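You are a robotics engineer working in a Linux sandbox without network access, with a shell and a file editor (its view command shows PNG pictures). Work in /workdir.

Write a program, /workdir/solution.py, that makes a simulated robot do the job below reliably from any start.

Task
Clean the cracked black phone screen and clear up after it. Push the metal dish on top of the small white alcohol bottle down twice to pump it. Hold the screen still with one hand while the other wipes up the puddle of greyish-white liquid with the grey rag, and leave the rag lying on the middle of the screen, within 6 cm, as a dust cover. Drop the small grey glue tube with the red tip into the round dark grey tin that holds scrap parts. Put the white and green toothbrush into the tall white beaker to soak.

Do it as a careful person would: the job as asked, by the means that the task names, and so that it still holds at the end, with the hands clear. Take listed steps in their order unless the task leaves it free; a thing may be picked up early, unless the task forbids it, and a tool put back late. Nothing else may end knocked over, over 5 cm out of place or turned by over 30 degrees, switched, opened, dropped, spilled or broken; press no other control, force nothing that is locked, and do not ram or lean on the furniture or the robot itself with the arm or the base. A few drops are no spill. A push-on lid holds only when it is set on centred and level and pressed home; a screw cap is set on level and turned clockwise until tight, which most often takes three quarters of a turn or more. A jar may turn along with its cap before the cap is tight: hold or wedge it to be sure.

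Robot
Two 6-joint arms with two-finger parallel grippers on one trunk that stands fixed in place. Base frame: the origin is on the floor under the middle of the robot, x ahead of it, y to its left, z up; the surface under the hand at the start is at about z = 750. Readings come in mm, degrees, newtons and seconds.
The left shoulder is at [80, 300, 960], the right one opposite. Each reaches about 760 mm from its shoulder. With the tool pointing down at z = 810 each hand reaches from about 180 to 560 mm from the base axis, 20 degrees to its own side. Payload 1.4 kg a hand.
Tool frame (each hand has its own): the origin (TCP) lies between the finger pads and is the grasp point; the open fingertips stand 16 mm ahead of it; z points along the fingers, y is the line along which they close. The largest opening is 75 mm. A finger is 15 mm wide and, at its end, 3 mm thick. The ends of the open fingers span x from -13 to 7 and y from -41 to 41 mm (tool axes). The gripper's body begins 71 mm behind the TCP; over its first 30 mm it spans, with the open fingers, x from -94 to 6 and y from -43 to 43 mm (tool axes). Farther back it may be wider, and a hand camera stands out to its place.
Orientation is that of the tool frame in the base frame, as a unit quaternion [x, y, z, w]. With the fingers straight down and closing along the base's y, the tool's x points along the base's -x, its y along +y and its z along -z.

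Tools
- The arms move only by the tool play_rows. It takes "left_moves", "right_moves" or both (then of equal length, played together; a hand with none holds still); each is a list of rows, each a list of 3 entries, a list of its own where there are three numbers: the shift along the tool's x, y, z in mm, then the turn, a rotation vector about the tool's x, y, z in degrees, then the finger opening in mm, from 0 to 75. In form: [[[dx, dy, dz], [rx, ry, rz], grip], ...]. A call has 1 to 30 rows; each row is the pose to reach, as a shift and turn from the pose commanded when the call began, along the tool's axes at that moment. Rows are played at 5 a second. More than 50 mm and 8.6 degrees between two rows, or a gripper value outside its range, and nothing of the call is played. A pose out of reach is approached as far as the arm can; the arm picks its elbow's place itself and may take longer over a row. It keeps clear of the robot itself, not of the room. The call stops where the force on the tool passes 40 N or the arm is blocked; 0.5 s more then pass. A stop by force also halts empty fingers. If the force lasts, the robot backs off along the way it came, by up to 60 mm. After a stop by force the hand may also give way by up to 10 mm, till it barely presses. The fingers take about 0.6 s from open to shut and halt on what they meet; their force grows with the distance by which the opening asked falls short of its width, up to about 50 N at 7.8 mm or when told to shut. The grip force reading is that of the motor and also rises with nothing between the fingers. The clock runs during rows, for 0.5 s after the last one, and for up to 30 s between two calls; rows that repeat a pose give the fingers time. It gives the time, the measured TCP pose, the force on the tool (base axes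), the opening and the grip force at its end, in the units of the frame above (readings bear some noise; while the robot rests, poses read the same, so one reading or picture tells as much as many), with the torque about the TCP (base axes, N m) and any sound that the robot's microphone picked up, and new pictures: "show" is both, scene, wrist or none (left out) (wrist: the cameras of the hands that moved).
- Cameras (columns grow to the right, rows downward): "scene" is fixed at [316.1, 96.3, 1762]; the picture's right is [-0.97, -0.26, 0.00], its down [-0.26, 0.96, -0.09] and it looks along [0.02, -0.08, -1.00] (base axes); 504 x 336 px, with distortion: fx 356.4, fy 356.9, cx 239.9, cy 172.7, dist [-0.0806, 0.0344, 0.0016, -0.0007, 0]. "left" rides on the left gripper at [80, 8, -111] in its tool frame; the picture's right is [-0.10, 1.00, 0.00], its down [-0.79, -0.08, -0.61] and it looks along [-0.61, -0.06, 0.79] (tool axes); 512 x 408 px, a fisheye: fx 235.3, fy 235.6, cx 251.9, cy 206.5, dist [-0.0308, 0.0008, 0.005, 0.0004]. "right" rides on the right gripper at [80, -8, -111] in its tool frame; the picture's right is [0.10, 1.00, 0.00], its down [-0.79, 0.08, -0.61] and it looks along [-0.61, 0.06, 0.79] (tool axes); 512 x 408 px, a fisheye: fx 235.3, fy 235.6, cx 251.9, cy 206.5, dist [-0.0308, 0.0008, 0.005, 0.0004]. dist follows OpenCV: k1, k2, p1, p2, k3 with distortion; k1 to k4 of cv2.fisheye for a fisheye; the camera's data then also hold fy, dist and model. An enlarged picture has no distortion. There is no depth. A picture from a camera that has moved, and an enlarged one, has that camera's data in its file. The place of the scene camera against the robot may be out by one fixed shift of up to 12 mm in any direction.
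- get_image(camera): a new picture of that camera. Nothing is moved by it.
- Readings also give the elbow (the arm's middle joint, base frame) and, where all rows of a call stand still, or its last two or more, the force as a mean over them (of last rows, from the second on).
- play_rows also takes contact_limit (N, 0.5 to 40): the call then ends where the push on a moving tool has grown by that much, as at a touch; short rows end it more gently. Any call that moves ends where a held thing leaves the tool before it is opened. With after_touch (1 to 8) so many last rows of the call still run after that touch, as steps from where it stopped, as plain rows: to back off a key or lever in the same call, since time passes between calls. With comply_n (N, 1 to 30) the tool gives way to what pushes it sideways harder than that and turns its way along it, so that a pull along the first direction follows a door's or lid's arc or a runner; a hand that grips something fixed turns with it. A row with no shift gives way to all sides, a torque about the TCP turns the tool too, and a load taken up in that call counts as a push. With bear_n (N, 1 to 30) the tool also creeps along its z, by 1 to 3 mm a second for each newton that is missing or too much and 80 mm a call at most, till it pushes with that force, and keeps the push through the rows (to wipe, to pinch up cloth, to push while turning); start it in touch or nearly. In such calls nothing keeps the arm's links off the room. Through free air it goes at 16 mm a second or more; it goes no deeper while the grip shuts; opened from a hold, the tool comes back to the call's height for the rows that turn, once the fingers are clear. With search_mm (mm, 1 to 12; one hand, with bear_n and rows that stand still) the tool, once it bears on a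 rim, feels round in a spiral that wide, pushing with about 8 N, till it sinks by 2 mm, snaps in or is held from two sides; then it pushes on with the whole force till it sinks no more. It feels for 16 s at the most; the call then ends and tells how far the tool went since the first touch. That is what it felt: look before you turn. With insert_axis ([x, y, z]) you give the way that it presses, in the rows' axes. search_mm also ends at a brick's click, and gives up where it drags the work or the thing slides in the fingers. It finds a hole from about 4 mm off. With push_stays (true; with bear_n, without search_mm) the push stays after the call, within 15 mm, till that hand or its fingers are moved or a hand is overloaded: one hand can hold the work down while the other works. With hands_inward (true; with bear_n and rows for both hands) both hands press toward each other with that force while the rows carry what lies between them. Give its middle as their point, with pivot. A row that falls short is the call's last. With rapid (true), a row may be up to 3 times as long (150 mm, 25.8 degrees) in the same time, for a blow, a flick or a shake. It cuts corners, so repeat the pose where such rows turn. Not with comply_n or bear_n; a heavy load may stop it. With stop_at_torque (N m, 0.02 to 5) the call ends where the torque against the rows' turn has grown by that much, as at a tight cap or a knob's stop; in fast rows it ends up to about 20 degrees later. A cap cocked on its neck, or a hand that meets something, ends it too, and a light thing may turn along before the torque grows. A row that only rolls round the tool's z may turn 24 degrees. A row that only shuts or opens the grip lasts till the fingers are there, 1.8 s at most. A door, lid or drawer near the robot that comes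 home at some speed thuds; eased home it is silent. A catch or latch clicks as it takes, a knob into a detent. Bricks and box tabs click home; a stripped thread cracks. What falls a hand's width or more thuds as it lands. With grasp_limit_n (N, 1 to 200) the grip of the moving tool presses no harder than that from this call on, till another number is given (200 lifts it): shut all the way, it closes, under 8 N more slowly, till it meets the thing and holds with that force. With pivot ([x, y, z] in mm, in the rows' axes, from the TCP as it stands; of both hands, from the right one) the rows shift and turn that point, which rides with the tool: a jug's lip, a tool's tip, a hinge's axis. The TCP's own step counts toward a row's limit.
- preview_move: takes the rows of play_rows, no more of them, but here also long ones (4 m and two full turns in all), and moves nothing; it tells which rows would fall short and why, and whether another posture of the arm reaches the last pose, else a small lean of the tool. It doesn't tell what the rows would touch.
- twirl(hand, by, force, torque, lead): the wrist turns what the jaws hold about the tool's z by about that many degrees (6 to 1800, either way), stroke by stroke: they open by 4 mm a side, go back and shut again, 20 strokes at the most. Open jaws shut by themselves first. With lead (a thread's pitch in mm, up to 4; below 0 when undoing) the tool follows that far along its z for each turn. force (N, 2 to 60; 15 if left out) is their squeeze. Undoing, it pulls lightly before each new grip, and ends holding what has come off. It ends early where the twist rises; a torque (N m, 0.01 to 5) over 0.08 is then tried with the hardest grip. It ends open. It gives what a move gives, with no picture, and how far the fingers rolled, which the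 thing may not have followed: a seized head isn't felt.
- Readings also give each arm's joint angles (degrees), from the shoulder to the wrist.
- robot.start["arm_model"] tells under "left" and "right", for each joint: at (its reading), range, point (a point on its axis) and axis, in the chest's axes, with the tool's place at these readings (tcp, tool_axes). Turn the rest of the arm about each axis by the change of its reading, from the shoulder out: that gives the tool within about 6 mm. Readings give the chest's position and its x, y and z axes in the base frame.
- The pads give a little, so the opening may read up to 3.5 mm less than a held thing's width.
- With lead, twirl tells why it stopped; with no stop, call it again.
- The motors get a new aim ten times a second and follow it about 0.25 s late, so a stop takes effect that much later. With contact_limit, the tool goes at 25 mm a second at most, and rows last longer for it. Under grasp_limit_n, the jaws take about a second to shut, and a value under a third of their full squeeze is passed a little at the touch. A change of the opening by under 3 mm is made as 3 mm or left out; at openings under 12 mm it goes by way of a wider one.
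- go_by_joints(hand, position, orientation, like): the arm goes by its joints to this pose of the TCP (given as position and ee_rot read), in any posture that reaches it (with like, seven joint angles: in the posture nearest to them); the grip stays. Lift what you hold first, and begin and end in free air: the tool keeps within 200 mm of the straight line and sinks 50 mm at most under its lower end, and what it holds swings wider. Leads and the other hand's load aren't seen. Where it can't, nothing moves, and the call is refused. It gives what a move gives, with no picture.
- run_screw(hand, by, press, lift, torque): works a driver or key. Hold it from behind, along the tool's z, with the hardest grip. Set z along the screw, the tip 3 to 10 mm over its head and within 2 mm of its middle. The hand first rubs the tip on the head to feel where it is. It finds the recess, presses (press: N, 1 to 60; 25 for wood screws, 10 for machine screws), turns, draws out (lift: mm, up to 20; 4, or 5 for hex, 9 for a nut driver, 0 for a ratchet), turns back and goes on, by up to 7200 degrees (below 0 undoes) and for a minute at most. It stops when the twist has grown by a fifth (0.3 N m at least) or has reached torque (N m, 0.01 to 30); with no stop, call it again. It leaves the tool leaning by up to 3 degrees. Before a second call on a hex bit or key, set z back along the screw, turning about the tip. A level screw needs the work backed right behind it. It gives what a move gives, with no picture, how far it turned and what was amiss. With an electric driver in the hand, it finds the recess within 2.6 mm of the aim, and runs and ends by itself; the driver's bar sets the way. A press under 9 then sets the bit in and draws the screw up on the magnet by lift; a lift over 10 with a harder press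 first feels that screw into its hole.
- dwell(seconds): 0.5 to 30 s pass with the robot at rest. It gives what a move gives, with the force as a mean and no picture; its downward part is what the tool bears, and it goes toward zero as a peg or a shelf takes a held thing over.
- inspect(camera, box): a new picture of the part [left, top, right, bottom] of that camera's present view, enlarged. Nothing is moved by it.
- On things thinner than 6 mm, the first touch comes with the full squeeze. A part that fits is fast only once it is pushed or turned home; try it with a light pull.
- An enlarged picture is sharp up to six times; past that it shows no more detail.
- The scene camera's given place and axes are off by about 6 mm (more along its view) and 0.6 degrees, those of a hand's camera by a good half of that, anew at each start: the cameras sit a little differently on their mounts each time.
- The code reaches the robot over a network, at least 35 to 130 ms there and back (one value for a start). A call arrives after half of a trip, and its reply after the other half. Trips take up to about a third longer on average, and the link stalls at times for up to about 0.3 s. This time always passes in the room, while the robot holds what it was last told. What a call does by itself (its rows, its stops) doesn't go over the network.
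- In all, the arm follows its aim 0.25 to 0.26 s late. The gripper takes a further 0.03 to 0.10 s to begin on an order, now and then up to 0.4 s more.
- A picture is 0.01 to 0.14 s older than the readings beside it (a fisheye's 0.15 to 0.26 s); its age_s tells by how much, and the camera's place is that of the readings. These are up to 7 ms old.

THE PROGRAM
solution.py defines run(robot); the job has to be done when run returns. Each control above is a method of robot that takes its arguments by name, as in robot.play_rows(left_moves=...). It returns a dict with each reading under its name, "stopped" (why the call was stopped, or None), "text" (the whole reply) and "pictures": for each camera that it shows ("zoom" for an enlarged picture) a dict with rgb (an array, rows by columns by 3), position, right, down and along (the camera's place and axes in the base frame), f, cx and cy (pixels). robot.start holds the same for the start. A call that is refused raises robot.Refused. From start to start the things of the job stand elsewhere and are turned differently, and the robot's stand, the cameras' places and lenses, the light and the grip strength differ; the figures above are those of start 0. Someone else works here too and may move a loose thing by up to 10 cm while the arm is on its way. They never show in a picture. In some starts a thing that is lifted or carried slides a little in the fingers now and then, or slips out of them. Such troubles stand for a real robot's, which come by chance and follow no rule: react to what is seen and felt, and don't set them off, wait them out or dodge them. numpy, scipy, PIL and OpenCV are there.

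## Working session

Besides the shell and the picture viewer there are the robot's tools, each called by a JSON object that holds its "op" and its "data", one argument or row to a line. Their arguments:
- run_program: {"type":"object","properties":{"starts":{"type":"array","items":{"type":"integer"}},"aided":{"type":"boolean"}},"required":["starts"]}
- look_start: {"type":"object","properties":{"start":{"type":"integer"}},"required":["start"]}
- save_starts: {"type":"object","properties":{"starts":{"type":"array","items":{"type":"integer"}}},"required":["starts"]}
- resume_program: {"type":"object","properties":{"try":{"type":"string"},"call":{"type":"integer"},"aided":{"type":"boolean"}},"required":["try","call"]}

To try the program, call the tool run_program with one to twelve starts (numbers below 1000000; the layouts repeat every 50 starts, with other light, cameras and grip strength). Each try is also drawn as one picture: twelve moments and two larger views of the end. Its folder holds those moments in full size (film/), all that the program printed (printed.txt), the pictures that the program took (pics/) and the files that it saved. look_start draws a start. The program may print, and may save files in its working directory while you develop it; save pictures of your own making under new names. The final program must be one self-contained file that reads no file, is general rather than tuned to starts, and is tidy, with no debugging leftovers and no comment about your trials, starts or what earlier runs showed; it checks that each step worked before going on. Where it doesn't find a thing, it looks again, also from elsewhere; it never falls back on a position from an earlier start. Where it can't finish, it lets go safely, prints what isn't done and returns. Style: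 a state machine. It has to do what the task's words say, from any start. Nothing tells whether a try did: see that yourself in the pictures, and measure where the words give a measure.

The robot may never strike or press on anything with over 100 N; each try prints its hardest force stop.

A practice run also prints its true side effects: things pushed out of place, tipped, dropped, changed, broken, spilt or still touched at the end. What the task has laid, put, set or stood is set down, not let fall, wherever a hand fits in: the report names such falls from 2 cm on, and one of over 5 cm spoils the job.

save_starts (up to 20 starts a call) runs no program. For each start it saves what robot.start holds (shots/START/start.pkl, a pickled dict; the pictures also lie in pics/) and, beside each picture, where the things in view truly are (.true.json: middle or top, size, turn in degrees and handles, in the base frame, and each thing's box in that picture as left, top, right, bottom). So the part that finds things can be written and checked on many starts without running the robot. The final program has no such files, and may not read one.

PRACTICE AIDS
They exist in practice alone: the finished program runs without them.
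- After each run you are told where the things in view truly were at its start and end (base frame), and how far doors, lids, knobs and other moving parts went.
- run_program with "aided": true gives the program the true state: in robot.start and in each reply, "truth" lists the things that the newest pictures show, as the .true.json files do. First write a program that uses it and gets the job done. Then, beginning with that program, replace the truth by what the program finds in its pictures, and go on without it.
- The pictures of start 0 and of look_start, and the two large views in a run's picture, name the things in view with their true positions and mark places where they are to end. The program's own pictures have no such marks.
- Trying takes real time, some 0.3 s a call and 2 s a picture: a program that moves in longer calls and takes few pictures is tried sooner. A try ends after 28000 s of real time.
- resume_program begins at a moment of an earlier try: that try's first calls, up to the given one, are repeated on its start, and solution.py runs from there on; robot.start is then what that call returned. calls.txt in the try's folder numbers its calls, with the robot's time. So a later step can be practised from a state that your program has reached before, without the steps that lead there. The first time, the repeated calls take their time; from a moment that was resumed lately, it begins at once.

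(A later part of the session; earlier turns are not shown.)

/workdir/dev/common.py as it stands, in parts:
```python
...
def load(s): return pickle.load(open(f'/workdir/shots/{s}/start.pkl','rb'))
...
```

View /workdir/view/g1.png

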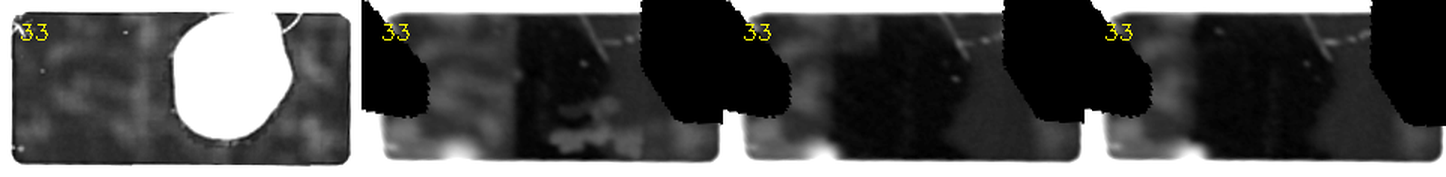

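```bash
cd /workdir; wc -l src/*.py; cat src/p1_head.py; cat dev/build.py; cp -r src src_v1
```

```text
  104 src/p1_head.py
  292 src/p2_cams.py
  257 src/p3_find.py
  299 src/p4_arm.py
  617 src/p5_job.py
 1569 total
"""Cleans the cracked phone screen and clears up after it.

The scene camera gives a chart of the bench. Each hand camera is calibrated on its own fingers and
matched against that chart, which tells where the fingers truly are. Every thing is found again from
close by before it is touched, and every step is checked before the state machine (Job) goes on.
Lengths are in mm, angles in degrees, forces in N.
"""
import itertools
from collections import Counter
from contextlib import suppress
from dataclasses import dataclass
from functools import lru_cache, partial

import cv2
import numpy as np
from scipy import ndimage
from scipy.optimize import least_squares, minimize
from scipy.spatial.transform import Rotation

TABLE_Z, MAT_Z, SCREEN_Z = 750.0, 753.0, 755.0
BENCH = np.array([[170.0, -450.0], [860.0, 450.0]])
WORK_AREA = np.array([[230.0, -380.0], [800.0, 380.0]])
BODY_FRONT = 160.0  # the least x at which a hand is clear of the robot's own body
LEFT_HAND_LIMIT = -130.0  # the least y at which the left hand can pick things up
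SCREEN_HALF = np.array([80.0, 37.0])
TIN_RADIUS, TIN_HEIGHT = 39.5, 35.0
BEAKER_RADIUS, BEAKER_TOP, BEAKER_FLOOR = 47.0, 866.0, 760.0
DISH_RADIUS, DISH_TOP, DISH_STROKE, BOTTLE_RADIUS = 24.0, 845.0, 7.0, 34.0
BRUSH_HALF, BRUSH_Z = 67.5, 762.0
FINGER_TIP = 16.0
JOINT_FRICTION = np.array([0.2, 0.7, 0.5, 0.4, 0.3, 0.35])  # by how much a joint trails its command
JOINT_STIFFNESS = np.array([80.0, 80.0, 80.0, 10.0, 10.0, 10.0])  # N m per radian
UP, NOTHING = np.array([0.0, 0.0, 1.0]), np.zeros((0, 3))


class Trouble(Exception):
    """A step did not work out; the text says how."""


class Hindered(Trouble):
    """A hand did not get where it was sent."""


# ---------------------------------------------------------------------------------------- geometry

def turn(vector):
    return Rotation.from_rotvec(vector, degrees=True).as_matrix()


def turn_of(matrix):
    return Rotation.from_matrix(matrix).as_rotvec(degrees=True)


def heading(yaw):
    return np.array([np.cos(np.radians(yaw)), np.sin(np.radians(yaw)), 0.0])


def yaw_of(vector):
    return np.degrees(np.arctan2(vector[1], vector[0]))


def at_height(point, z):
    return np.array([point[0], point[1], z], float)


def apart(a, b):
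    """Distance between points as seen from above."""
    return np.linalg.norm(np.asarray(a)[..., :2] - np.asarray(b)[..., :2], axis=-1)


def attitude(yaw, tilt=0.0, lean=0.0, roll=0.0):
    """Tool axes: fingers down and the camera behind them as seen along yaw; tilt swings the fingers
    forward, lean swings them to the left, roll turns the hand about them."""
    swing = turn(yaw * UP) @ turn([0, -tilt, 0]) @ turn([lean, 0, 0])
    return swing @ np.diag([-1.0, 1.0, -1.0]) @ turn(roll * UP)


def circle(centre, radius, count=36):
    return np.asarray(centre) + radius * np.array([heading(a) for a in np.arange(count) * 360 / count])


@dataclass
class Thing:
    """Where a thing was seen; yaw is the way its length (or its tip) points."""
    place: np.ndarray
    yaw: float = 0.0
    sure: bool = True  # a hand's camera from afar may take something else for it

    def point(self, along, across=0.0):
        return self.place + along * heading(self.yaw) + across * heading(self.yaw + 90)

    def corners(self, half_length, half_width, heights):
        return np.array([at_height(self.point(a * half_length, b * half_width), z)
                         for a in (-1, 1) for b in (-1, 1) for z in heights])

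    def local(self, points):
        return (np.asarray(points) - self.place) @ np.array([heading(self.yaw), heading(self.yaw + 90)]).T

    def stays(self, before, in_yaw=False):
        """Whether it is where it was seen before, as far as two sightings agree."""
        turned = heading(self.yaw) @ heading(before.yaw) < np.cos(np.radians(15))
        return apart(self.place, before.place) < 14 and not (in_yaw and turned)


import sys,glob,re
mode=sys.argv[1]
files=sorted(glob.glob('/workdir/src/p*.py'))
if len(sys.argv)>2: files=files+[sys.argv[2]]
src=''.join(open(f).read() for f in files)
if mode=='final':
    src=''.join(l for l in src.splitlines(True) if not l.strip().startswith('trace('))
    assert 'trace' not in src.replace('np.trace','')
else:
    src+='''

import pickle, traceback
np.set_printoptions(suppress=True,linewidth=250,precision=1)
_T=[]; _L=[]
def trace(*a):
    _T.append('%3d '%len(_L)+' '.join(('%.2f'%x if isinstance(x,(float,np.floating)) else str(x)) for x in a))
class _Rec:
    def __init__(s,r): s.r=r; s.start=r.start; s.Refused=r.Refused; _L.append(('start',{},r.start))
    def __getattr__(s,n):
        def f(**k):
            o=getattr(s.r,n)(**k); _L.append((n,k,o)); return o
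        return f
_run=run
def run(robot):
    try: _run(_Rec(robot))
    except Exception: print(traceback.format_exc()[-1500:])
    finally:
        open('trace.txt','w').write('\\n'.join(_T)+'\\n'); pickle.dump(_L,open('log.pkl','wb'))
'''
open('/workdir/solution.py','w').write(src)
compile(src,'solution.py','exec')
```

```bash
cd /workdir; ls src; cat src/p4*.py
```

```text
p1_head.py
p2_cams.py
p3_find.py
p4_arm.py
p5_job.py
# -------------------------------------------------------------------------------------------- arms

class Kinematics:
    """An arm's joints, as its readings count them."""

    def __init__(self, start, name):
        model, chest = start["arm_model"][name], np.array(start["chest position"])
        self.real = np.linalg.norm(model["axis"], axis=1) > 0.5
        self.rest, limits = np.array(model["at"])[self.real], np.array(model["range"])[self.real]
        self.pivots, self.shafts = np.array(model["point"])[self.real] + chest, np.array(model["axis"])[self.real]
        self.tool = np.array(model["tcp"]) + chest, Rotation.from_matrix(np.array(model["tool_axes"]).T).as_matrix()
        self.low, self.high = limits[:, 0] + [0, 0, 15, 0, 0, 0], limits[:, 1]

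    def forward(self, joints):
        """The tool's position and axes, and each joint's pivot and shaft."""
        rotation, shift, pivots, shafts = np.eye(3), np.zeros(3), [], []
        for pivot, shaft, step in zip(self.pivots, self.shafts, turn(self.shafts * (joints - self.rest)[:, None])):
            pivots.append(rotation @ pivot + shift)
            shafts.append(rotation @ shaft)
            rotation = rotation @ step
            shift = pivots[-1] - rotation @ pivot
        return rotation @ self.tool[0] + shift, rotation @ self.tool[1], np.array(pivots), np.array(shafts)

    def inverse(self, position, axes, joints=None):
        """The joints nearest to a pose, and whether they reach it."""
        joints = self.rest if joints is None else joints
        for _ in range(20):
            at, facing, pivots, shafts = self.forward(joints)
            miss = np.r_[position - at, 3 * turn_of(axes @ facing.T)]
            if np.linalg.norm(miss) < 0.05:
                return joints, True
            slope = np.r_[np.radians(np.cross(shafts, at - pivots).T), 3 * shafts.T]
            step = np.linalg.solve(slope.T @ slope + 0.005 * np.eye(6), slope.T @ miss)
            joints = np.clip(joints + step * min(1, 25 / np.abs(step).max()), self.low, self.high)
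        return joints, False

    def roomy(self, joints):
        """Whether every joint is well within its range and the elbow is far from straight."""
        return np.all(joints > self.low + [5, 5, 20, 5, 5, 7]) and np.all(joints < self.high - [5, 5, 5, 4, 5, 7])

    def give(self, joints, force):
        """By how much the soft joints must be led for the fingertips to push with this force."""
        at, axes, pivots, shafts = self.forward(joints)
        return np.degrees(np.cross(shafts, at + FINGER_TIP * axes[:, 2] - pivots) @ force / 1000 / JOINT_STIFFNESS)


class Link:
    """The robot, with the newest readings kept at hand."""

    def __init__(self, robot):
        self.robot, self.readings = robot, robot.start

    def call(self, control, **arguments):
        try:
            reply = getattr(self.robot, control)(**arguments)
        except self.robot.Refused as refusal:
            raise Trouble(f"{control} was refused ({refusal})") from refusal
        if "left_position" in reply:
            self.readings = reply
        return reply


class Arm:
    """One arm, moved in the chart's frame.

    The readings miss the true pose. That error is modelled (joint offsets, sag, a shift and turn of the chart
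    and of the tool) and refined by a Kalman filter with each picture that can be matched against the chart."""

    ERROR_SPREAD = np.r_[1, 1, 1, 2, 2, 3, 0, 0.7, 0.7, 2, 2, 0, 9, 9, 4, 0.4, 0.4, 0.6, 2, 2, 2, 1.5, 1.5, 1.5]
    ERROR_DRIFT = np.r_[0.08, 0.08, 0.08, 0.15, 0.15, 0.15, np.zeros(6), 0.6, 0.6, 0.6, 0.1, 0.1, 0.1, np.zeros(6)]

    def __init__(self, link, name):
        self.link, self.name, self.side = link, name, 1 if name == "left" else -1
        self.kinematics = Kinematics(link.readings, name)
        self.grip = min(self.opening(), 75.0)
        self.lag, self.lead = np.zeros(6), np.zeros(6)  # command less reading: by friction, and for a push
        self.load, self.taken_at = NOTHING, None  # points of what it holds, in the tool frame, and whence
        self.error, self.doubt = np.zeros(len(self.ERROR_SPREAD)), np.diag(self.ERROR_SPREAD ** 2)
        self.mount = fit_mount(link.readings["pictures"][name], *self.read_pose(), self.grip)

    # -- where it is

    def read(self, what):
        return np.array(self.link.readings[f"{self.name}_{what}"], float)

    def read_pose(self):
        return self.read("position"), Rotation.from_quat(self.read("ee_rot")).as_matrix()

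    def joints(self):
        return self.kinematics.inverse(*self.read_pose(), self.read("joint angles")[self.kinematics.real])[0]

    def opening(self):
        return float(self.read("gripper_width"))

    def sensitivity(self, joints):
        """How each term of the error model shifts and turns the tool."""
        at, axes, pivots, shafts = self.kinematics.forward(joints)
        by_joint = np.r_[np.radians(np.cross(shafts, at - pivots).T), shafts.T]
        load = np.sum(np.cross(at + axes @ [-44, 0, -110] - pivots, -UP) * shafts, 1) / 300
        by_chart = np.eye(6)
        by_chart[:3, 3:] = np.radians(np.cross(np.eye(3), at - [400, 0, TABLE_Z]).T)
        return np.c_[by_joint, by_joint * load, by_chart, np.kron(np.eye(2), axes)]

    def pose(self, joints=None):
        """Where the tool truly is, now or at these joints."""
        joints = self.joints() if joints is None else joints
        position, axes = self.kinematics.forward(joints)[:2]
        change = self.sensitivity(joints) @ self.error
        return position + change[:3], turn(change[3:]) @ axes

    def tips(self):
        position, axes = self.pose()
        return position + FINGER_TIP * axes[:, 2]

    def solve(self, position, axes):
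        """The joints at which the tool is truly in this pose, or None if it cannot be."""
        joints = self.kinematics.inverse(position, axes)[0]
        for _ in range(2):
            change = self.sensitivity(joints) @ self.error
            joints, reached = self.kinematics.inverse(position - change[:3], turn(-change[3:]) @ axes, joints)
            if not reached:
                return None
        return joints

    def aim(self, position, axes):
        joints = self.solve(position, axes)
        if joints is None:
            raise Trouble(f"a place is out of the {self.name} arm's reach")
        return joints

    def reaches(self, position, axes):
        joints = self.solve(position, axes)
        if joints is None or not self.kinematics.roomy(joints):
            return False
        position, axes = self.kinematics.forward(joints)[:2]
        return position[0] + np.min(hand_points(0) @ axes[0]) > BODY_FRONT

    def bearing(self, place):
        return yaw_of(place - self.kinematics.pivots[0])

    # -- moving

    def path(self, position, axes, stride=35, joints=None):
        """Joints to pass on the straight way to a pose, easing in and out; the tool turns as its joints allow."""
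        joints, goal = self.joints() if joints is None else joints, self.aim(position, axes)
        start, end, travel = self.kinematics.forward(joints)[0], self.kinematics.forward(goal)[0], goal - joints
        turning = np.linalg.norm([abs(travel[0]) + abs(travel[5]), travel[1:4].sum(), travel[4]])
        count = int(1.6 * max(np.linalg.norm(end - start) / stride, turning / 6)) + 3
        way = [joints]
        for share in (1 - np.cos(np.pi * np.arange(1, count + 1) / count)) / 2:
            facing = self.kinematics.forward(joints + travel * share)[1]
            following, reached = self.kinematics.inverse(start + (end - start) * share, facing, way[-1])
            if not reached:
                return [joints + travel * share for share in np.linspace(0, 1, 2 * count)[1:]]
            way.append(following)
        return way[1:]

    def play(self, way, push=(0, 0, 0), **options):
        """Passes these joints, each led by what friction holds it back, and ends pushing with that force."""
        joints, lag, rows = self.joints(), self.lag, []
        position, axes = self.kinematics.forward(joints + lag + self.lead)[:2]
        leads = np.linspace(self.lead, self.kinematics.give(way[-1], push), len(way) + 1)[1:]
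        for following, lead in zip(way, leads):
            lag, joints = np.clip(lag + 4 * (following - joints), -JOINT_FRICTION, JOINT_FRICTION), following
            place, facing = self.kinematics.forward(joints + lag + lead)[:2]
            rows.append([(axes.T @ (place - position)).tolist(), turn_of(axes.T @ facing).tolist(), float(self.grip)])
        stopped = self.link.call("play_rows", **{f"{self.name}_moves": rows}, **options)["stopped"]
        trailing = joints + lag + leads[-1] - self.joints()
        self.lag = np.clip(trailing, -JOINT_FRICTION, JOINT_FRICTION) * (not stopped)
        self.lead = (trailing - self.lag) * (np.any(push) and not stopped and "bear_n" not in options)
        trace("play", self.name, len(rows), np.array(push), {k: v for k, v in options.items() if k != "insert_axis"}, "tips", self.tips(), "miss", self.read_pose()[0] - self.kinematics.forward(joints)[0], "F", self.read("wrist_force"), "w", self.opening(), stopped, self.link.readings["time_s"])
        if stopped:
            dropped = len(self.load) and self.opening() < 1.5
            raise (Trouble if dropped else Hindered)(f"the {self.name} arm {stopped}")

    def move(self, position, axes=None, stride=35, within=np.inf):
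        """Goes straight to a pose through free air and, if asked, works off what friction leaves."""
        axes, misses = self.pose()[1] if axes is None else axes, [np.inf]
        while len(misses) < 5:
            way = self.path(position, axes, stride)
            for first in range(0, len(way), 30):
                self.play(way[first:first + 30])
            misses.append(np.linalg.norm(self.pose()[0] - position))
            if misses[-1] < within:
                return
            if misses[-1] > max(0.75 * misses[-2], within + 5):
                raise Hindered(f"something holds the {self.name} hand back")

    def rise(self, height, stride=20):
        """Takes any push away and goes straight up."""
        if np.any(self.lead):
            self.play([self.joints()] * 4)
        self.move(self.pose()[0] + height * UP, stride=stride)

    def bear(self, force, way):
        """Passes these joints while the tool keeps pushing down with that force."""
        self.play(way, bear_n=force, insert_axis=(self.read_pose()[1].T @ -UP).tolist())

    def set_grip(self, opening, rows=2, **options):
        self.grip = opening
        self.play([self.joints()] * rows, **options)

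    def grasp(self, points, force, width):
        """Shuts the fingers on a thing with these points, lifts it and checks that it came along.

        Fingers that stop short of its width have caught an edge, and shut again a little higher."""
        opening = self.grip
        self.set_grip(0, 6, grasp_limit_n=force)
        position, axes = self.pose()
        for _ in range(2):
            if self.opening() > width + 4:
                self.set_grip(opening, 4)
                self.move(position + 12 * UP, axes, stride=10)
                self.move(position + 3 * UP, axes, stride=6)
                self.set_grip(0, 6, grasp_limit_n=force)
                position, axes = self.pose()
        self.load, self.taken_at = (points - position) @ axes, (position, axes, opening)
        self.check_load()
        self.rise(45, 12)
        self.check_load()

    def check_load(self):
        if self.opening() < 1.5:
            raise Trouble(f"the {self.name} hand is empty")

    def release(self, opening):
        self.load = NOTHING
        self.set_grip(opening, 4)

    # -- seeing

    def hide_in(self, view):
        """Marks what this hand and its load cover in a view."""
        position, axes = self.pose()
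        fingers = [finger_corners(self.opening(), side) for side in (-1, 1)]
        for part in filter(len, fingers + [box_points([8, -94], [-50, 50], [-66, -200]), self.load]):
            view.hide(position + part @ axes.T, 3)

    def view(self, picture):
        """This hand's picture with the camera's best known pose."""
        view, (position, axes) = View(picture), self.pose()
        view.position, view.axes = position + axes @ self.mount[0], axes @ self.mount[1]
        rows, columns = np.indices(view.usable.shape)
        view.usable[np.hypot(columns - view.centre[0], rows - view.centre[1]) > 1.02 * view.focal[0]] = 0
        self.hide_in(view)
        return view

    def learn(self, charts, view):
        """Matches a view against the charts and refines the error model by it."""
        effect = self.sensitivity(self.joints())
        self.doubt = self.doubt + np.diag(self.ERROR_DRIFT ** 2)
        expected = effect @ self.doubt @ effect.T
        found = register(charts, view, self.pose()[0], expected)
        trace("learn", self.name, self.pose()[0], "sd", np.sqrt(np.diag(expected)), "->", found and found[0], found and np.sqrt(np.diag(found[1])))
        if found:
            gain = self.doubt @ effect.T @ np.linalg.inv(expected)
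            self.error = self.error + gain @ found[0]
            self.doubt = self.doubt - gain @ (expected - found[1]) @ gain.T
        return bool(found)

    def look(self, charts):
        view = self.view(self.link.call("get_image", camera=self.name)["pictures"][self.name])
        self.learn(charts, view)
        return view


@dataclass
class Reach:
    """A way to put the fingertips to a thing: how far from its middle, at what height and how turned."""
    offset: np.ndarray
    level: float
    axes: np.ndarray
    opening: float = 0.0
    aligned: bool = False  # offset and axes are given against the thing's yaw

    def pose(self, thing, lift=0.0):
        spin = turn(thing.yaw * self.aligned * UP)
        axes = spin @ self.axes
        return at_height(thing.place + spin @ self.offset, self.level + lift) - FINGER_TIP * axes[:, 2], axes

    def points(self, thing):
        position, axes = self.pose(thing)
        return position + hand_points(self.opening) @ axes.T


def pinch(along, ground, flip, tilt, opening, lean=0.0):
    """A reach across a slim thing, with the lower corner of the fingertips at the ground's height."""
    corner = np.abs(np.sin(np.radians([tilt, lean]))) @ [7.5, opening / 3]
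    return Reach(along * heading(0), ground + corner, attitude(flip, tilt, lean), opening, True)


def clearance(points, solids, rings=()):
    """The least gap between points and upright cylinders, each given as (place, radius, top); rings are hollow."""
    gaps = [np.maximum(apart(points, place) - radius, points[:, 2] - top).min() for place, radius, top in solids]
    gaps += [np.maximum(np.abs(apart(points, place) - radius) - 2, points[:, 2] - top).min()
             for place, radius, top in rings]
    return min(gaps, default=np.inf)
```

```bash
cd /workdir; cat src/p3*.py
```

```text
# ---------------------------------------------------------------------------------- finding things

def strip(start, end, inner, outer, step=1.5):
    """Points along a thing's length, on both sides of its axis between two distances from it."""
    across = np.arange(inner, outer + 0.01, step)
    return box_points(np.arange(start, end + 0.01, step), np.r_[-across, across], [0])[:, :2]


def frame(inset):
    """Points round the screen's edge, that far inside it."""
    length, width = SCREEN_HALF - inset
    sides, ends = strip(-length + 6, length - 6, width, width, 3), strip(-width + 6, width - 6, length, length, 3)
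    return np.r_[sides, ends[:, ::-1]]


# A pattern lists (points in the thing's own frame, the colour expected there, weight).
SCREEN_PATTERN = [(np.r_[frame(3), frame(7)], "dark", 0.5), (frame(2), "other", 1.5),
                  (np.r_[frame(-2), frame(-5)], "ground", 3), (strip(-60, 60, 4, 20, 8), "other", 0.7)]
TUBE_PATTERN = [(strip(19.5, 25.5, 0.75, 1.5), "red", 1.5), (strip(-26, 5, 0.75, 2.25), "other", 1.5),
                (strip(7, 16, 0.5, 0.5), "other", 0.3), (strip(-15, -5, 0.75, 2.25), "pale", 0.4),
                (strip(-27, 27, 6.5, 8), "ground", 1.5), (strip(-34, -31, 1, 3), "ground", 0.2)]
BRUSH_PATTERN = [(strip(-38, -12, 0.75, 3.75), "green", 1), (strip(-40, -10, 1, 6), "brush", 0.7),
                 (strip(-64, -46, 1, 3), "brush", 0.5), (strip(-8, 16, 1, 3), "brush", 0.7),
                 (strip(18, 40, 0.75, 1.5), "brush", 0.7), (strip(43, 65, 1, 4), "other", 0.7),
                 (strip(0, 40, 9, 10.5), "ground", 0.8), (strip(18, 36, 6, 7.5), "ground", 0.5),
                 (strip(44, 66, 10, 11.5), "ground", 0.3), (strip(72, 77, 1, 4), "ground", 0.3)]


def around(place, reach):
    return np.array([place[:2] - reach, place[:2] + reach])


def find_pattern(plan, pattern, starts, needed):
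    """The best fit of a pattern among these rough places, or None if it scores under what is needed."""
    seen = plan.seen.astype(np.float32)
    images = {name: cv2.GaussianBlur((2 * getattr(plan.colours, name) - 1) * seen, (0, 0), 0.8 / plan.step)
              for _, name, _ in pattern}
    total = sum(weight for _, _, weight in pattern)

    def score(poses, images=images):
        x, y, yaw = np.atleast_2d(poses).T[:, :, None]
        c, s = np.cos(np.radians(yaw)), np.sin(np.radians(yaw))
        result = 0
        for points, name, weight in pattern:
            u, v = points.T
            cells = (np.array([x + c * u - s * v, y + s * u + c * v]) - plan.area[0, :, None, None]) / plan.step
            result = result + weight * ndimage.map_coordinates(images[name], cells, order=1).mean(1)
        return result / total

    if not len(starts):
        return None
    starts, simplex = np.asarray(starts, float), 3 * np.eye(4, 3, -1)
    fits = [minimize(lambda pose: -score(pose)[0], start, method="Nelder-Mead",
                     options={"initial_simplex": start + simplex, "xatol": 0.1, "fatol": 1e-3})
            for start in starts[np.argsort(-score(starts))[:4]]]
    best = min(fits, key=lambda fit: fit.fun)
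    in_sight = score(best.x, dict.fromkeys(images, seen))[0]
    trace("pattern", -best.fun / max(in_sight, .01), in_sight)
    if in_sight < 0.6 or -best.fun < needed * in_sight:
        return None
    return Thing(at_height(best.x, plan.z), best.x[2])


def opened(mask, width):
    """The mask without what is narrower than this many cells."""
    return cv2.morphologyEx(np.uint8(mask), cv2.MORPH_OPEN, np.ones((width, width), np.uint8)) > 0


def blobs(plan, mask, least, most):
    """The middles of the mask's patches whose area lies between these bounds."""
    _, _, stats, middles = cv2.connectedComponentsWithStats((mask & plan.seen).astype(np.uint8))
    areas = stats[1:, cv2.CC_STAT_AREA] * plan.step ** 2
    return plan.place(middles[1:][(areas > least) & (areas < most)][:, ::-1])


def thick_spots(plan, mask, least, most):
    """Places that lie deepest inside the mask, between these distances from its edge."""
    depth = cv2.distanceTransform((mask & plan.seen).astype(np.uint8), cv2.DIST_L2, 5) * plan.step
    ridge = (depth >= ndimage.maximum_filter(depth, 5)) & (depth > least) & (depth < most)
    return blobs(plan, ridge, 0, np.inf)


def find_screen(views, area, hidden=()):
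    """The screen; its yaw points to its left end."""
    plan = Plan(views, area, SCREEN_Z, 1.0, hidden)
    solid = cv2.blur(plan.colours.other, (41, 41)) > 0.9
    rough = (solid & (cv2.blur(plan.colours.mat, (121, 121)) > 0.12) & (cv2.blur(plan.colours.dark, (81, 81)) > 0.12))
    starts = [(x, y, yaw) for x, y, _ in plan.points[::7, ::7][rough[::7, ::7]] for yaw in range(0, 180, 10)]
    screen = find_pattern(plan, SCREEN_PATTERN, starts, 0.6)
    return screen and Thing(screen.place, screen.yaw % 180)


def screen_scale(views, screen):
    """How much too large the screen shows in these views, measured between the thin bright rims at its ends."""
    plan = Plan(views, around(screen.place, 110), SCREEN_Z, 0.4)
    offsets, length = np.arange(-5, 5, 0.1) + SCREEN_HALF[0], 0.0
    for side in (-1, 1):
        points = np.array([[screen.point(side * d, across) for d in offsets] for across in range(-28, 29, 2)])
        redness = np.median(plan.read(plan.rgb[..., 0], points), 0)
        length += offsets[np.argmin(ndimage.gaussian_filter1d(redness, 7, order=2, mode="nearest"))]
    trace("length", length)
    return np.clip(length / (2 * SCREEN_HALF[0] + 0.2), 0.97, 1.03)


def find_tube(views, area, hidden=()):
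    """A red tip on a slim grey body, on the side of the bench that the left hand serves."""
    plan = Plan(views, area, TABLE_Z + 4, 0.8, hidden)
    tips = blobs(plan, (plan.colours.red > 0.5) & (plan.points[..., 1] > LEFT_HAND_LIMIT), 12, 220)
    starts = [(*(tip - 22.5 * heading(yaw))[:2], yaw) for tip in tips for yaw in range(0, 360, 6)]
    tube = find_pattern(plan, TUBE_PATTERN, starts, 0.5)
    if tube is None:
        return None
    tip, label = ([tube.point(*place) for place in strip(*span, 1, 1)] for span in ((19.5, 25.5), (-15, -5)))
    return tube if min(plan.share(plan.colours.red, tip), plan.share(plan.colours.pale, label)) > 0.5 else None


def find_brush(views, area, hidden=()):
    plan = Plan(views, area, BRUSH_Z, 1.0, hidden)
    bellies = [*blobs(plan, plan.colours.green > 0.5, 60, 900), *thick_spots(plan, plan.colours.brush > 0.5, 5, 13)]
    starts = [(*(belly + 26 * heading(yaw))[:2], yaw) for belly in bellies for yaw in range(0, 360, 4)]
    return find_pattern(plan, BRUSH_PATTERN, starts, 0.45)


def find_rims(plan, radius, least_in_sight=0.45):
    """Round edges of this radius in the plan's level, best first, each with the share of it that shows."""
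    image = plan.texture(0.9 / plan.step)
    gx, gy = (cv2.Sobel(image, cv2.CV_32F, a, 1 - a) / 8 / plan.step for a in (0, 1))
    xx, xy, yy = ((a * b).sum(2) for a, b in ((gx, gx), (gx, gy), (gy, gy)))
    seen = cv2.erode(plan.seen.astype(np.float32), np.ones((5, 5)))
    gain = seen / (xx + yy + 0.03 ** 2)
    reach = int(radius / plan.step) + 5
    x, y = np.mgrid[-reach:reach + 1, -reach:reach + 1] * plan.step
    r = np.hypot(x, y) + 1e-6
    ring = np.exp(-0.5 * ((r - radius) / 1.1) ** 2)
    ring /= ring.sum()

    def summed(image, kernel):
        return cv2.filter2D(image, -1, kernel.astype(np.float32), borderType=cv2.BORDER_CONSTANT)

    votes = summed((xx - yy) * gain, ring * (x * x - y * y) / r ** 2) + summed(xy * gain, ring * 4 * x * y / r ** 2)
    in_sight = summed(seen, ring)
    cells = np.argwhere((votes == ndimage.maximum_filter(votes, 9)) & (in_sight > least_in_sight) & (votes > 0.15))
    cells = sorted(map(tuple, cells), key=lambda cell: -votes[cell] / np.sqrt(in_sight[cell]))[:12]
    return [(plan.place(cell), votes[cell] / in_sight[cell]) for cell in cells]


def disc(centre, inner, outer):
    return np.concatenate([circle(centre, radius) for radius in np.linspace(inner, outer, 4)])


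def find_beaker(views, area, hidden=()):
    plan = Plan(views, area, BEAKER_TOP, 1.0, hidden)
    for centre, quality in find_rims(plan, BEAKER_RADIUS, 0.3):
        trace("beaker", centre, quality, plan.share(plan.colours.pale, circle(centre, BEAKER_RADIUS - 1)), plan.share(plan.colours.other, disc(centre, 10, 42)))
        if (quality > 0.5 and plan.share(plan.colours.pale, circle(centre, BEAKER_RADIUS - 1)) > 0.75
                and plan.share(plan.colours.other, disc(centre, 10, 42)) > 0.85):
            return Thing(centre)
    return None


def find_tin(views, area, hidden=()):
    plan = Plan(views, area, TABLE_Z + TIN_HEIGHT, 1.0, hidden)
    for centre, quality in find_rims(plan, TIN_RADIUS):
        inside = disc(centre, 8, 35)
        trace("tin", centre, quality, plan.share(plan.colours.other, inside), plan.share(plan.colours.light, inside), plan.share(plan.colours.ground, circle(centre, TIN_RADIUS + 5)))
        if (quality > 0.4 and plan.share(plan.colours.other, inside) > 0.75
                and plan.share(plan.colours.light, inside) < 0.65
                and plan.share(plan.colours.ground, circle(centre, TIN_RADIUS + 5)) > 0.25):
            return Thing(centre)
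    return None


def find_dish(views, area, hidden=()):
    plan = Plan(views, area, DISH_TOP, 0.8, hidden)
    for centre, quality in find_rims(plan, DISH_RADIUS):
        bottle = np.concatenate([disc(at_height(centre, z), 24, 30) for z in (765, 785, 805)])
        trace("dish", centre, quality, plan.share(plan.colours.brush, bottle), plan.share(plan.colours.pale, bottle), plan.share(plan.colours.other, disc(centre, 5, 20)))
        if (quality > 0.45 and plan.share(plan.colours.pale, bottle) > 0.6
                and plan.share(plan.colours.other, disc(centre, 5, 20)) > 0.85):
            return Thing(centre)
    return None


def find_rag(views, area, hidden=()):
    """The thickest patch of one even grey tint that is no larger than the rag and lies on the mat or the screen."""
    plan = Plan(views, area, MAT_Z + 15, 1.0, hidden)
    grey = (cv2.GaussianBlur(plan.colours.pale, (0, 0), 1.0) > 0.5) & plan.seen
    with_folds = ndimage.binary_fill_holes(cv2.morphologyEx(np.uint8(grey), cv2.MORPH_CLOSE, np.ones((5, 5), np.uint8)))
    dot = cv2.getStructuringElement(cv2.MORPH_ELLIPSE, (13, 13))
    count, labels = cv2.connectedComponents(cv2.morphologyEx(np.uint8(with_folds), cv2.MORPH_OPEN, dot))
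    tint = np.log(plan.rgb + 5.0) @ [[-0.5, 1], [1, 0], [-0.5, -1]]
    best, thickest = None, 11.0
    for label in range(1, count):
        patch = np.uint8(labels == label)
        depth = cv2.distanceTransform(patch, cv2.DIST_L2, 5)
        core, border = grey & (depth > 3), (cv2.dilate(patch, np.ones((25, 25), np.uint8)) > patch) & plan.seen
        on_mat = plan.colours.mat[border].sum() > 0.6 * plan.colours.ground[border].sum()
        if 900 < patch.sum() < 14000 and depth.max() > thickest and on_mat and np.hypot(*tint[core].std(0)) < 0.04:
            points = plan.points[patch > 0]
            longest = np.linalg.eigh(np.cov(points[:, :2].T))[1][:, 1]
            best, thickest = Thing(points.mean(0), yaw_of(longest)), depth.max()
    return best


def wet_spots(looks, screen):
    """The places on the screen, in its own frame, that show greyish-white in every look that reaches them.

    A lamp's glare lies elsewhere from each side, so it drops out."""
    wet, clean = False, False
    for views in looks:
        plan = Plan(views, around(screen.place, 100), SCREEN_Z, 1.0)
        inside = np.all(np.abs(screen.local(plan.points)) < SCREEN_HALF - 2.5, -1) & plan.seen
        inside &= ~ndimage.binary_dilation(opened(plan.colours.ground > 0.5, 3), iterations=4)
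        pale = opened(inside & (plan.colours.pale > 0.5) & (plan.colours.light > 0.36), 2)
        wet, clean = wet | pale, clean | (inside & ~ndimage.binary_dilation(pale, iterations=2))
    return screen.local(plan.points[wet & ~clean])


def colour_within(views, vessel, radius, colour):
    """The area of a colour that shows within a vessel's rim."""
    plan = Plan(views, around(vessel.place, radius + 10), vessel.place[2], 0.8)
    within = (apart(plan.points, vessel.place) < radius - 2) & plan.seen
    area = np.sum(getattr(plan.colours, colour)[within] > 0.5) * plan.step ** 2
    trace("within", colour, area)
    return area


class Room(Plan):
    """A plan of the bench that tells where there is room round the brush. Whatever is wide is taken to be tall."""

    def __init__(self, views, brush, screen):
        super().__init__(views, BENCH, MAT_Z, 1.0)
        taken = (self.colours.ground < 0.5) & ~self.behind(brush.corners(BRUSH_HALF + 3, 11, [MAT_Z, MAT_Z + 15]))
        taken = opened(taken, 3) | ~self.seen
        bulk = taken & (self.points[..., 0] > self.front() + 10)
        if screen:
            bulk &= ~self.behind(screen.corners(*SCREEN_HALF + 20, [SCREEN_Z]))
        self.to_anything, self.to_bulk = (cv2.distanceTransform(np.uint8(~mask), cv2.DIST_L2, 5)
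                                          for mask in (taken, opened(bulk, 45)))

    def distance(self, image, points):
        return ndimage.map_coordinates(image, np.moveaxis(points[..., :2] - self.area[0], -1, 0), order=1)

    def free(self, points):
        """How far these places are from anything that lies on the bench."""
        return self.distance(self.to_anything, points)

    def clearance(self, points):
        """The least gap between the low ones of these points and anything tall."""
        return self.distance(self.to_bulk, points[points[:, 2] < TABLE_Z + 110]).min()


FINDERS = {"screen": find_screen, "beaker": find_beaker, "dish": find_dish, "tin": find_tin, "tube": find_tube,
           "brush": find_brush, "rag": find_rag}
SIZES = {"screen": 90, "beaker": 60, "dish": 75, "tin": 50, "tube": 35, "brush": 75, "rag": 45}  # round their middles
```

```bash
cd /workdir; python3 - <<'E'
import json,glob,os
for s in sorted(map(int,os.listdir('shots'))):
    T={}
    for f in glob.glob(f'shots/{s}/pics/*.true.json'):
        j=json.load(open(f)); j=j if isinstance(j,list) else j.get('things',j)
        for t in j: T[t['name']]=t
    g=lambda n:(T[n]['centre'][:2],T[n].get('yaw')) if n in T else None
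    print(s,*[g(n) for n in ('cracked phone screen','grey cleaning rag','waste water beaker','cleaning brush','small glue tube')])
E
sed -n 268,310p src/p5_job.py; grep -n "def hand_points" -A22 src/p2_cams.py
```

```text
0 ([347.0, -87.0], -93.0) ([333.0, -199.0], None) ([565.0, 20.0], -90.0) ([458.0, -224.0], 45.0) ([355.0, 108.0], -4.0)
1 ([347.0, 13.0], -93.0) ([333.0, -99.0], None) ([565.0, 120.0], -90.0) ([458.0, -124.0], 45.0) ([413.0, 218.0], -18.0)
2 ([347.0, 13.0], -93.0) ([333.0, -99.0], None) ([565.0, 120.0], -90.0) ([458.0, -124.0], 45.0) ([321.0, 260.0], 87.0)
3 ([347.0, 13.0], -93.0) ([333.0, -99.0], None) ([565.0, 120.0], -90.0) ([458.0, -124.0], 45.0) ([358.0, 199.0], -143.0)
4 ([347.0, -37.0], -93.0) ([333.0, -149.0], None) ([565.0, 70.0], -90.0) ([458.0, -174.0], 45.0) ([339.0, 144.0], 158.0)
5 ([297.0, 13.0], -93.0) ([283.0, -99.0], None) ([515.0, 120.0], -90.0) ([408.0, -124.0], 45.0) ([275.0, 238.0], -64.0)
6 ([297.0, -87.0], -93.0) ([283.0, -199.0], None) ([515.0, 20.0], -90.0) ([408.0, -224.0], 45.0) ([312.0, 118.0], -1.0)
7 ([347.0, -37.0], -93.0) ([333.0, -149.0], None) ([565.0, 70.0], -90.0) ([458.0, -174.0], 45.0) ([322.0, 229.0], -131.0)
8 ([297.0, -37.0], -93.0) ([283.0, -149.0], None) ([515.0, 70.0], -90.0) ([408.0, -174.0], 45.0) ([346.0, 158.0], -49.0)
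9 ([397.0, -87.0], -93.0) ([383.0, -199.0], None) ([615.0, 20.0], -90.0) ([508.0, -224.0], 45.0) ([404.0, 112.0], -3.0)
10 ([347.0, -87.0], -93.0) ([333.0, -199.0], None) ([565.0, 20.0], -90.0) ([458.0, -224.0], 45.0) ([316.0, 116.0], -82.0)
11 ([347.0, -87.0], -93.0) ([333.0, -199.0], None) ([565.0, 20.0], -90.0) ([458.0, -224.0], 45.0) ([389.0, 111.0], 21.0)
12 ([397.0, -37.0], -93.0) ([383.0, -149.0], None) ([615.0, 70.0], -90.0) ([508.0, -174.0], 45.0) ([370.0, 247.0], -152.0)
13 ([397.0, -37.0], -93.0) ([383.0, -149.0], None) ([615.0, 70.0], -90.0) ([508.0, -174.0], 45.0) ([381.0, 225.0], -114.0)
14 ([347.0, 13.0], -93.0) ([333.0, -99.0], None) ([565.0, 120.0], -90.0) ([458.0, -124.0], 45.0) ([391.0, 202.0], 15.0)
15 ([397.0, -87.0], -93.0) ([383.0, -199.0], None) ([615.0, 20.0], -90.0) ([508.0, -224.0], 45.0) ([384.0, 118.0], 11.0)
16 ([297.0, 13.0], -93.0) ([283.0, -99.0], None) ([515.0, 120.0], -90.0) ([408.0, -124.0], 45.0) ([330.0, 216.0], -164.0)
17 ([297.0, -87.0], -93.0) ([283.0, -199.0], None) ([515.0, 20.0], -90.0) ([408.0, -224.0], 45.0) ([309.0, 103.0], 124.0)
18 ([297.0, -87.0], -93.0) ([283.0, -199.0], None) ([515.0, 20.0], -90.0) ([408.0, -224.0], 45.0) ([275.0, 138.0], -55.0)
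19 ([347.0, -87.0], -93.0) ([333.0, -199.0], None) ([565.0, 20.0], -90.0) ([458.0, -224.0], 45.0) ([322.0, 162.0], -145.0)
20 ([347.0, -37.0], -93.0) ([333.0, -149.0], None) ([565.0, 70.0], -90.0) ([458.0, -174.0], 45.0) ([324.0, 152.0], -139.0)
21 ([347.0, -37.0], -93.0) ([333.0, -149.0], None) ([565.0, 70.0], -90.0) ([458.0, -174.0], 45.0) ([331.0, 234.0], 100.0)
22 ([297.0, -37.0], -93.0) ([283.0, -149.0], None) ([515.0, 70.0], -90.0) ([408.0, -174.0], 45.0) ([383.0, 154.0], 116.0)
23 ([347.0, -87.0], -93.0) ([333.0, -199.0], None) ([565.0, 20.0], -90.0) ([458.0, -224.0], 45.0) ([342.0, 101.0], 17.0)
24 ([347.0, -87.0], -93.0) ([333.0, -199.0], None) ([565.0, 20.0], -90.0) ([458.0, -224.0], 45.0) ([353.0, 125.0], 178.0)
25 ([347.0, -37.0], -93.0) ([333.0, -149.0], None) ([565.0, 70.0], -90.0) ([458.0, -174.0], 45.0) ([372.0, 147.0], 28.0)
26 ([347.0, -37.0], -93.0) ([333.0, -149.0], None) ([565.0, 70.0], -90.0) ([458.0, -174.0], 45.0) ([380.0, 168.0], 176.0)
27 ([297.0, 13.0], -93.0) ([283.0, -99.0], None) ([515.0, 120.0], -90.0) ([408.0, -124.0], 45.0) ([280.0, 249.0], -90.0)
28 ([297.0, -37.0], -93.0) ([283.0, -149.0], None) ([515.0, 70.0], -90.0) ([408.0, -174.0], 45.0) ([290.0, 184.0], 94.0)
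29 ([297.0, -87.0], -93.0) ([283.0, -199.0], None) ([515.0, 20.0], -90.0) ([408.0, -224.0], 45.0) ([259.0, 172.0], -79.0)
            reaches = [(-0.3 * abs(along + 34) - 0.5 * abs(tilt + 20), pinch(along, MAT_Z + 1, 180, tilt, 36))
                       for along in (-40, -34, -28) for tilt in (-20, -12)]
        else:
            grips = itertools.product((-52, -20, -12, -6, 0, 26, 52), (0, 180), (0, 12, 24, 36), (-14, 0, 14))
            reaches = [(-0.008 * (along + 12) ** 2 - 0.005 * tilt ** 2 - abs(lean),
                        pinch(along, MAT_Z + 2.5, flip, tilt, 32, lean)) for along, flip, tilt, lean in grips]
        options = []
        for merit, reach in reaches:
            fingers = [brush.point(reach.offset[0] + a, b) for a in (-6, 6) for b in (-19, -14, 14, 19)]
            free, gap = room.free(np.array(fingers)).min(), room.clearance(reach.points(brush))
            if clearance(reach.points(brush), self.obstacles()) > 6 and (free > 2 and gap > 40 or not head_first):
                options.append((merit + min(free, 6) + 0.3 * min(gap, 40), reach))
        return options

    def plan_brush(self, brush, room):
        return (self.best(self.right, brush, self.brush_reaches(brush, room, True), 75)
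                or self.best(self.right, brush, self.brush_reaches(brush, room, False), 75))

    def plan_turn(self, brush, reach, room):
        """A free place where the brush can be laid down from this grip and taken again head first."""
        arm = self.right
        places = box_points(np.arange(-160, 161, 8), np.arange(-160, 241, 8), [0]) + brush.place
        ranked = []
        for yaw in range(0, 360, 6):
            line = places[:, None] + np.linspace(-BRUSH_HALF, BRUSH_HALF, 15)[:, None] * heading(yaw)
            free = (room.free(line) - np.interp(range(15), [0, 2, 7, 9], [10, 21, 21, 8])).min(1)
            askew = np.abs(np.abs((yaw - yaw_of((places - arm.kinematics.pivots[0]).T) + 180) % 360 - 180) - 90)
            merit = np.minimum(free, 14) - 0.02 * apart(places, brush.place) - 0.1 * askew
            ranked += [(merit[i], Thing(places[i], yaw)) for i in np.flatnonzero((free > 2) & (askew < 30))]
        again = pinch(-34, MAT_Z, 180, -20, 36)
        roomy = (laid for _, laid in sorted(ranked, key=lambda entry: -entry[0])
                 if min(room.clearance(each.points(laid)) for each in (reach, again)) > 55)
        for laid in itertools.islice(roomy, 150):
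            if (clearance(reach.points(laid), self.obstacles()) > 10
                    and arm.reaches(*reach.pose(laid)) and arm.reaches(*reach.pose(laid, 50))
                    and self.best(arm, laid, self.brush_reaches(laid, room, True), 75)):
                trace("lay at", laid, len(ranked))
                return laid
        raise Trouble("there is no free place to turn the brush on")

    def plan_soak(self, beaker):
        """The held brush stands steeply on its head in the beaker, leaning away from the hand."""
        arm, options = self.right, []
233:def hand_points(opening):
234-    """Points spread over the fingers, body, wrist and camera, in the tool frame."""
235-    points = []
236-    for z in (16, 5, -10, -25, -40, -55, -70):
237-        back, thick = np.interp(-z, [-16, 39, 55], [-8, -57, -94]), np.interp(-z, [-16, 10, 55], [3, 7, 27])
238-        faces = np.outer([-1, 1], [opening / 2, opening / 2 + thick]).ravel()
239-        points.append(box_points(np.linspace(back, 7, 5), faces, [z]))
240-    points.append(box_points(np.linspace(-94, 6, 5), np.linspace(-45, 45, 5), [-71, -100]))
241-    points += [circle([-44, 0, z], 33, 12) for z in (-125, -155, -185)]
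242-    points += [box_points([10, 30, 50], [-14, 14], [-113]), box_points([70, 87, 104], [-21, 0, 21], [-101, -118, -135])]
243-    return np.concatenate(points)
244-
245-
246-def finger_edges(opening):
247-    """Points on the fingers' outline in the tool frame, with the outline's direction and its outward side."""
248-    z = np.array([14, 11, 7, 3, -1, -5, -10, -15, -20, -25, -30, -35, -40.0])
249-    outer = np.stack([0 * z + 6.5, np.interp(-z, [-14, -11, 10, 15, 40], [2.6, 3.2, 6.9, 8.55, 18.95]), z], 1)
250-    z = np.array([12, 8, 4, 0, -5, -10, -15, -20, -25, -30.0])
251-    inner = np.stack([-8 - 0.89 * (FINGER_TIP - z), np.interp(-z, [-4, 30], [0.76, 2.65]), z], 1)
252-    points = np.r_[outer, inner, [[5.8, 1.5, FINGER_TIP]]] + [0, opening / 2, 0]
253-    along = np.r_[np.gradient(outer, axis=0), np.gradient(inner, axis=0), [[0, 1, 0]]]
254-    outward = np.array([[0, 1, 0]] * len(outer) + [[0, -1, 0]] * len(inner) + [[1, 0, 0]])
255-    return [np.r_[part, part * [1, -1, 1]] for part in (points, along, outward)]
```

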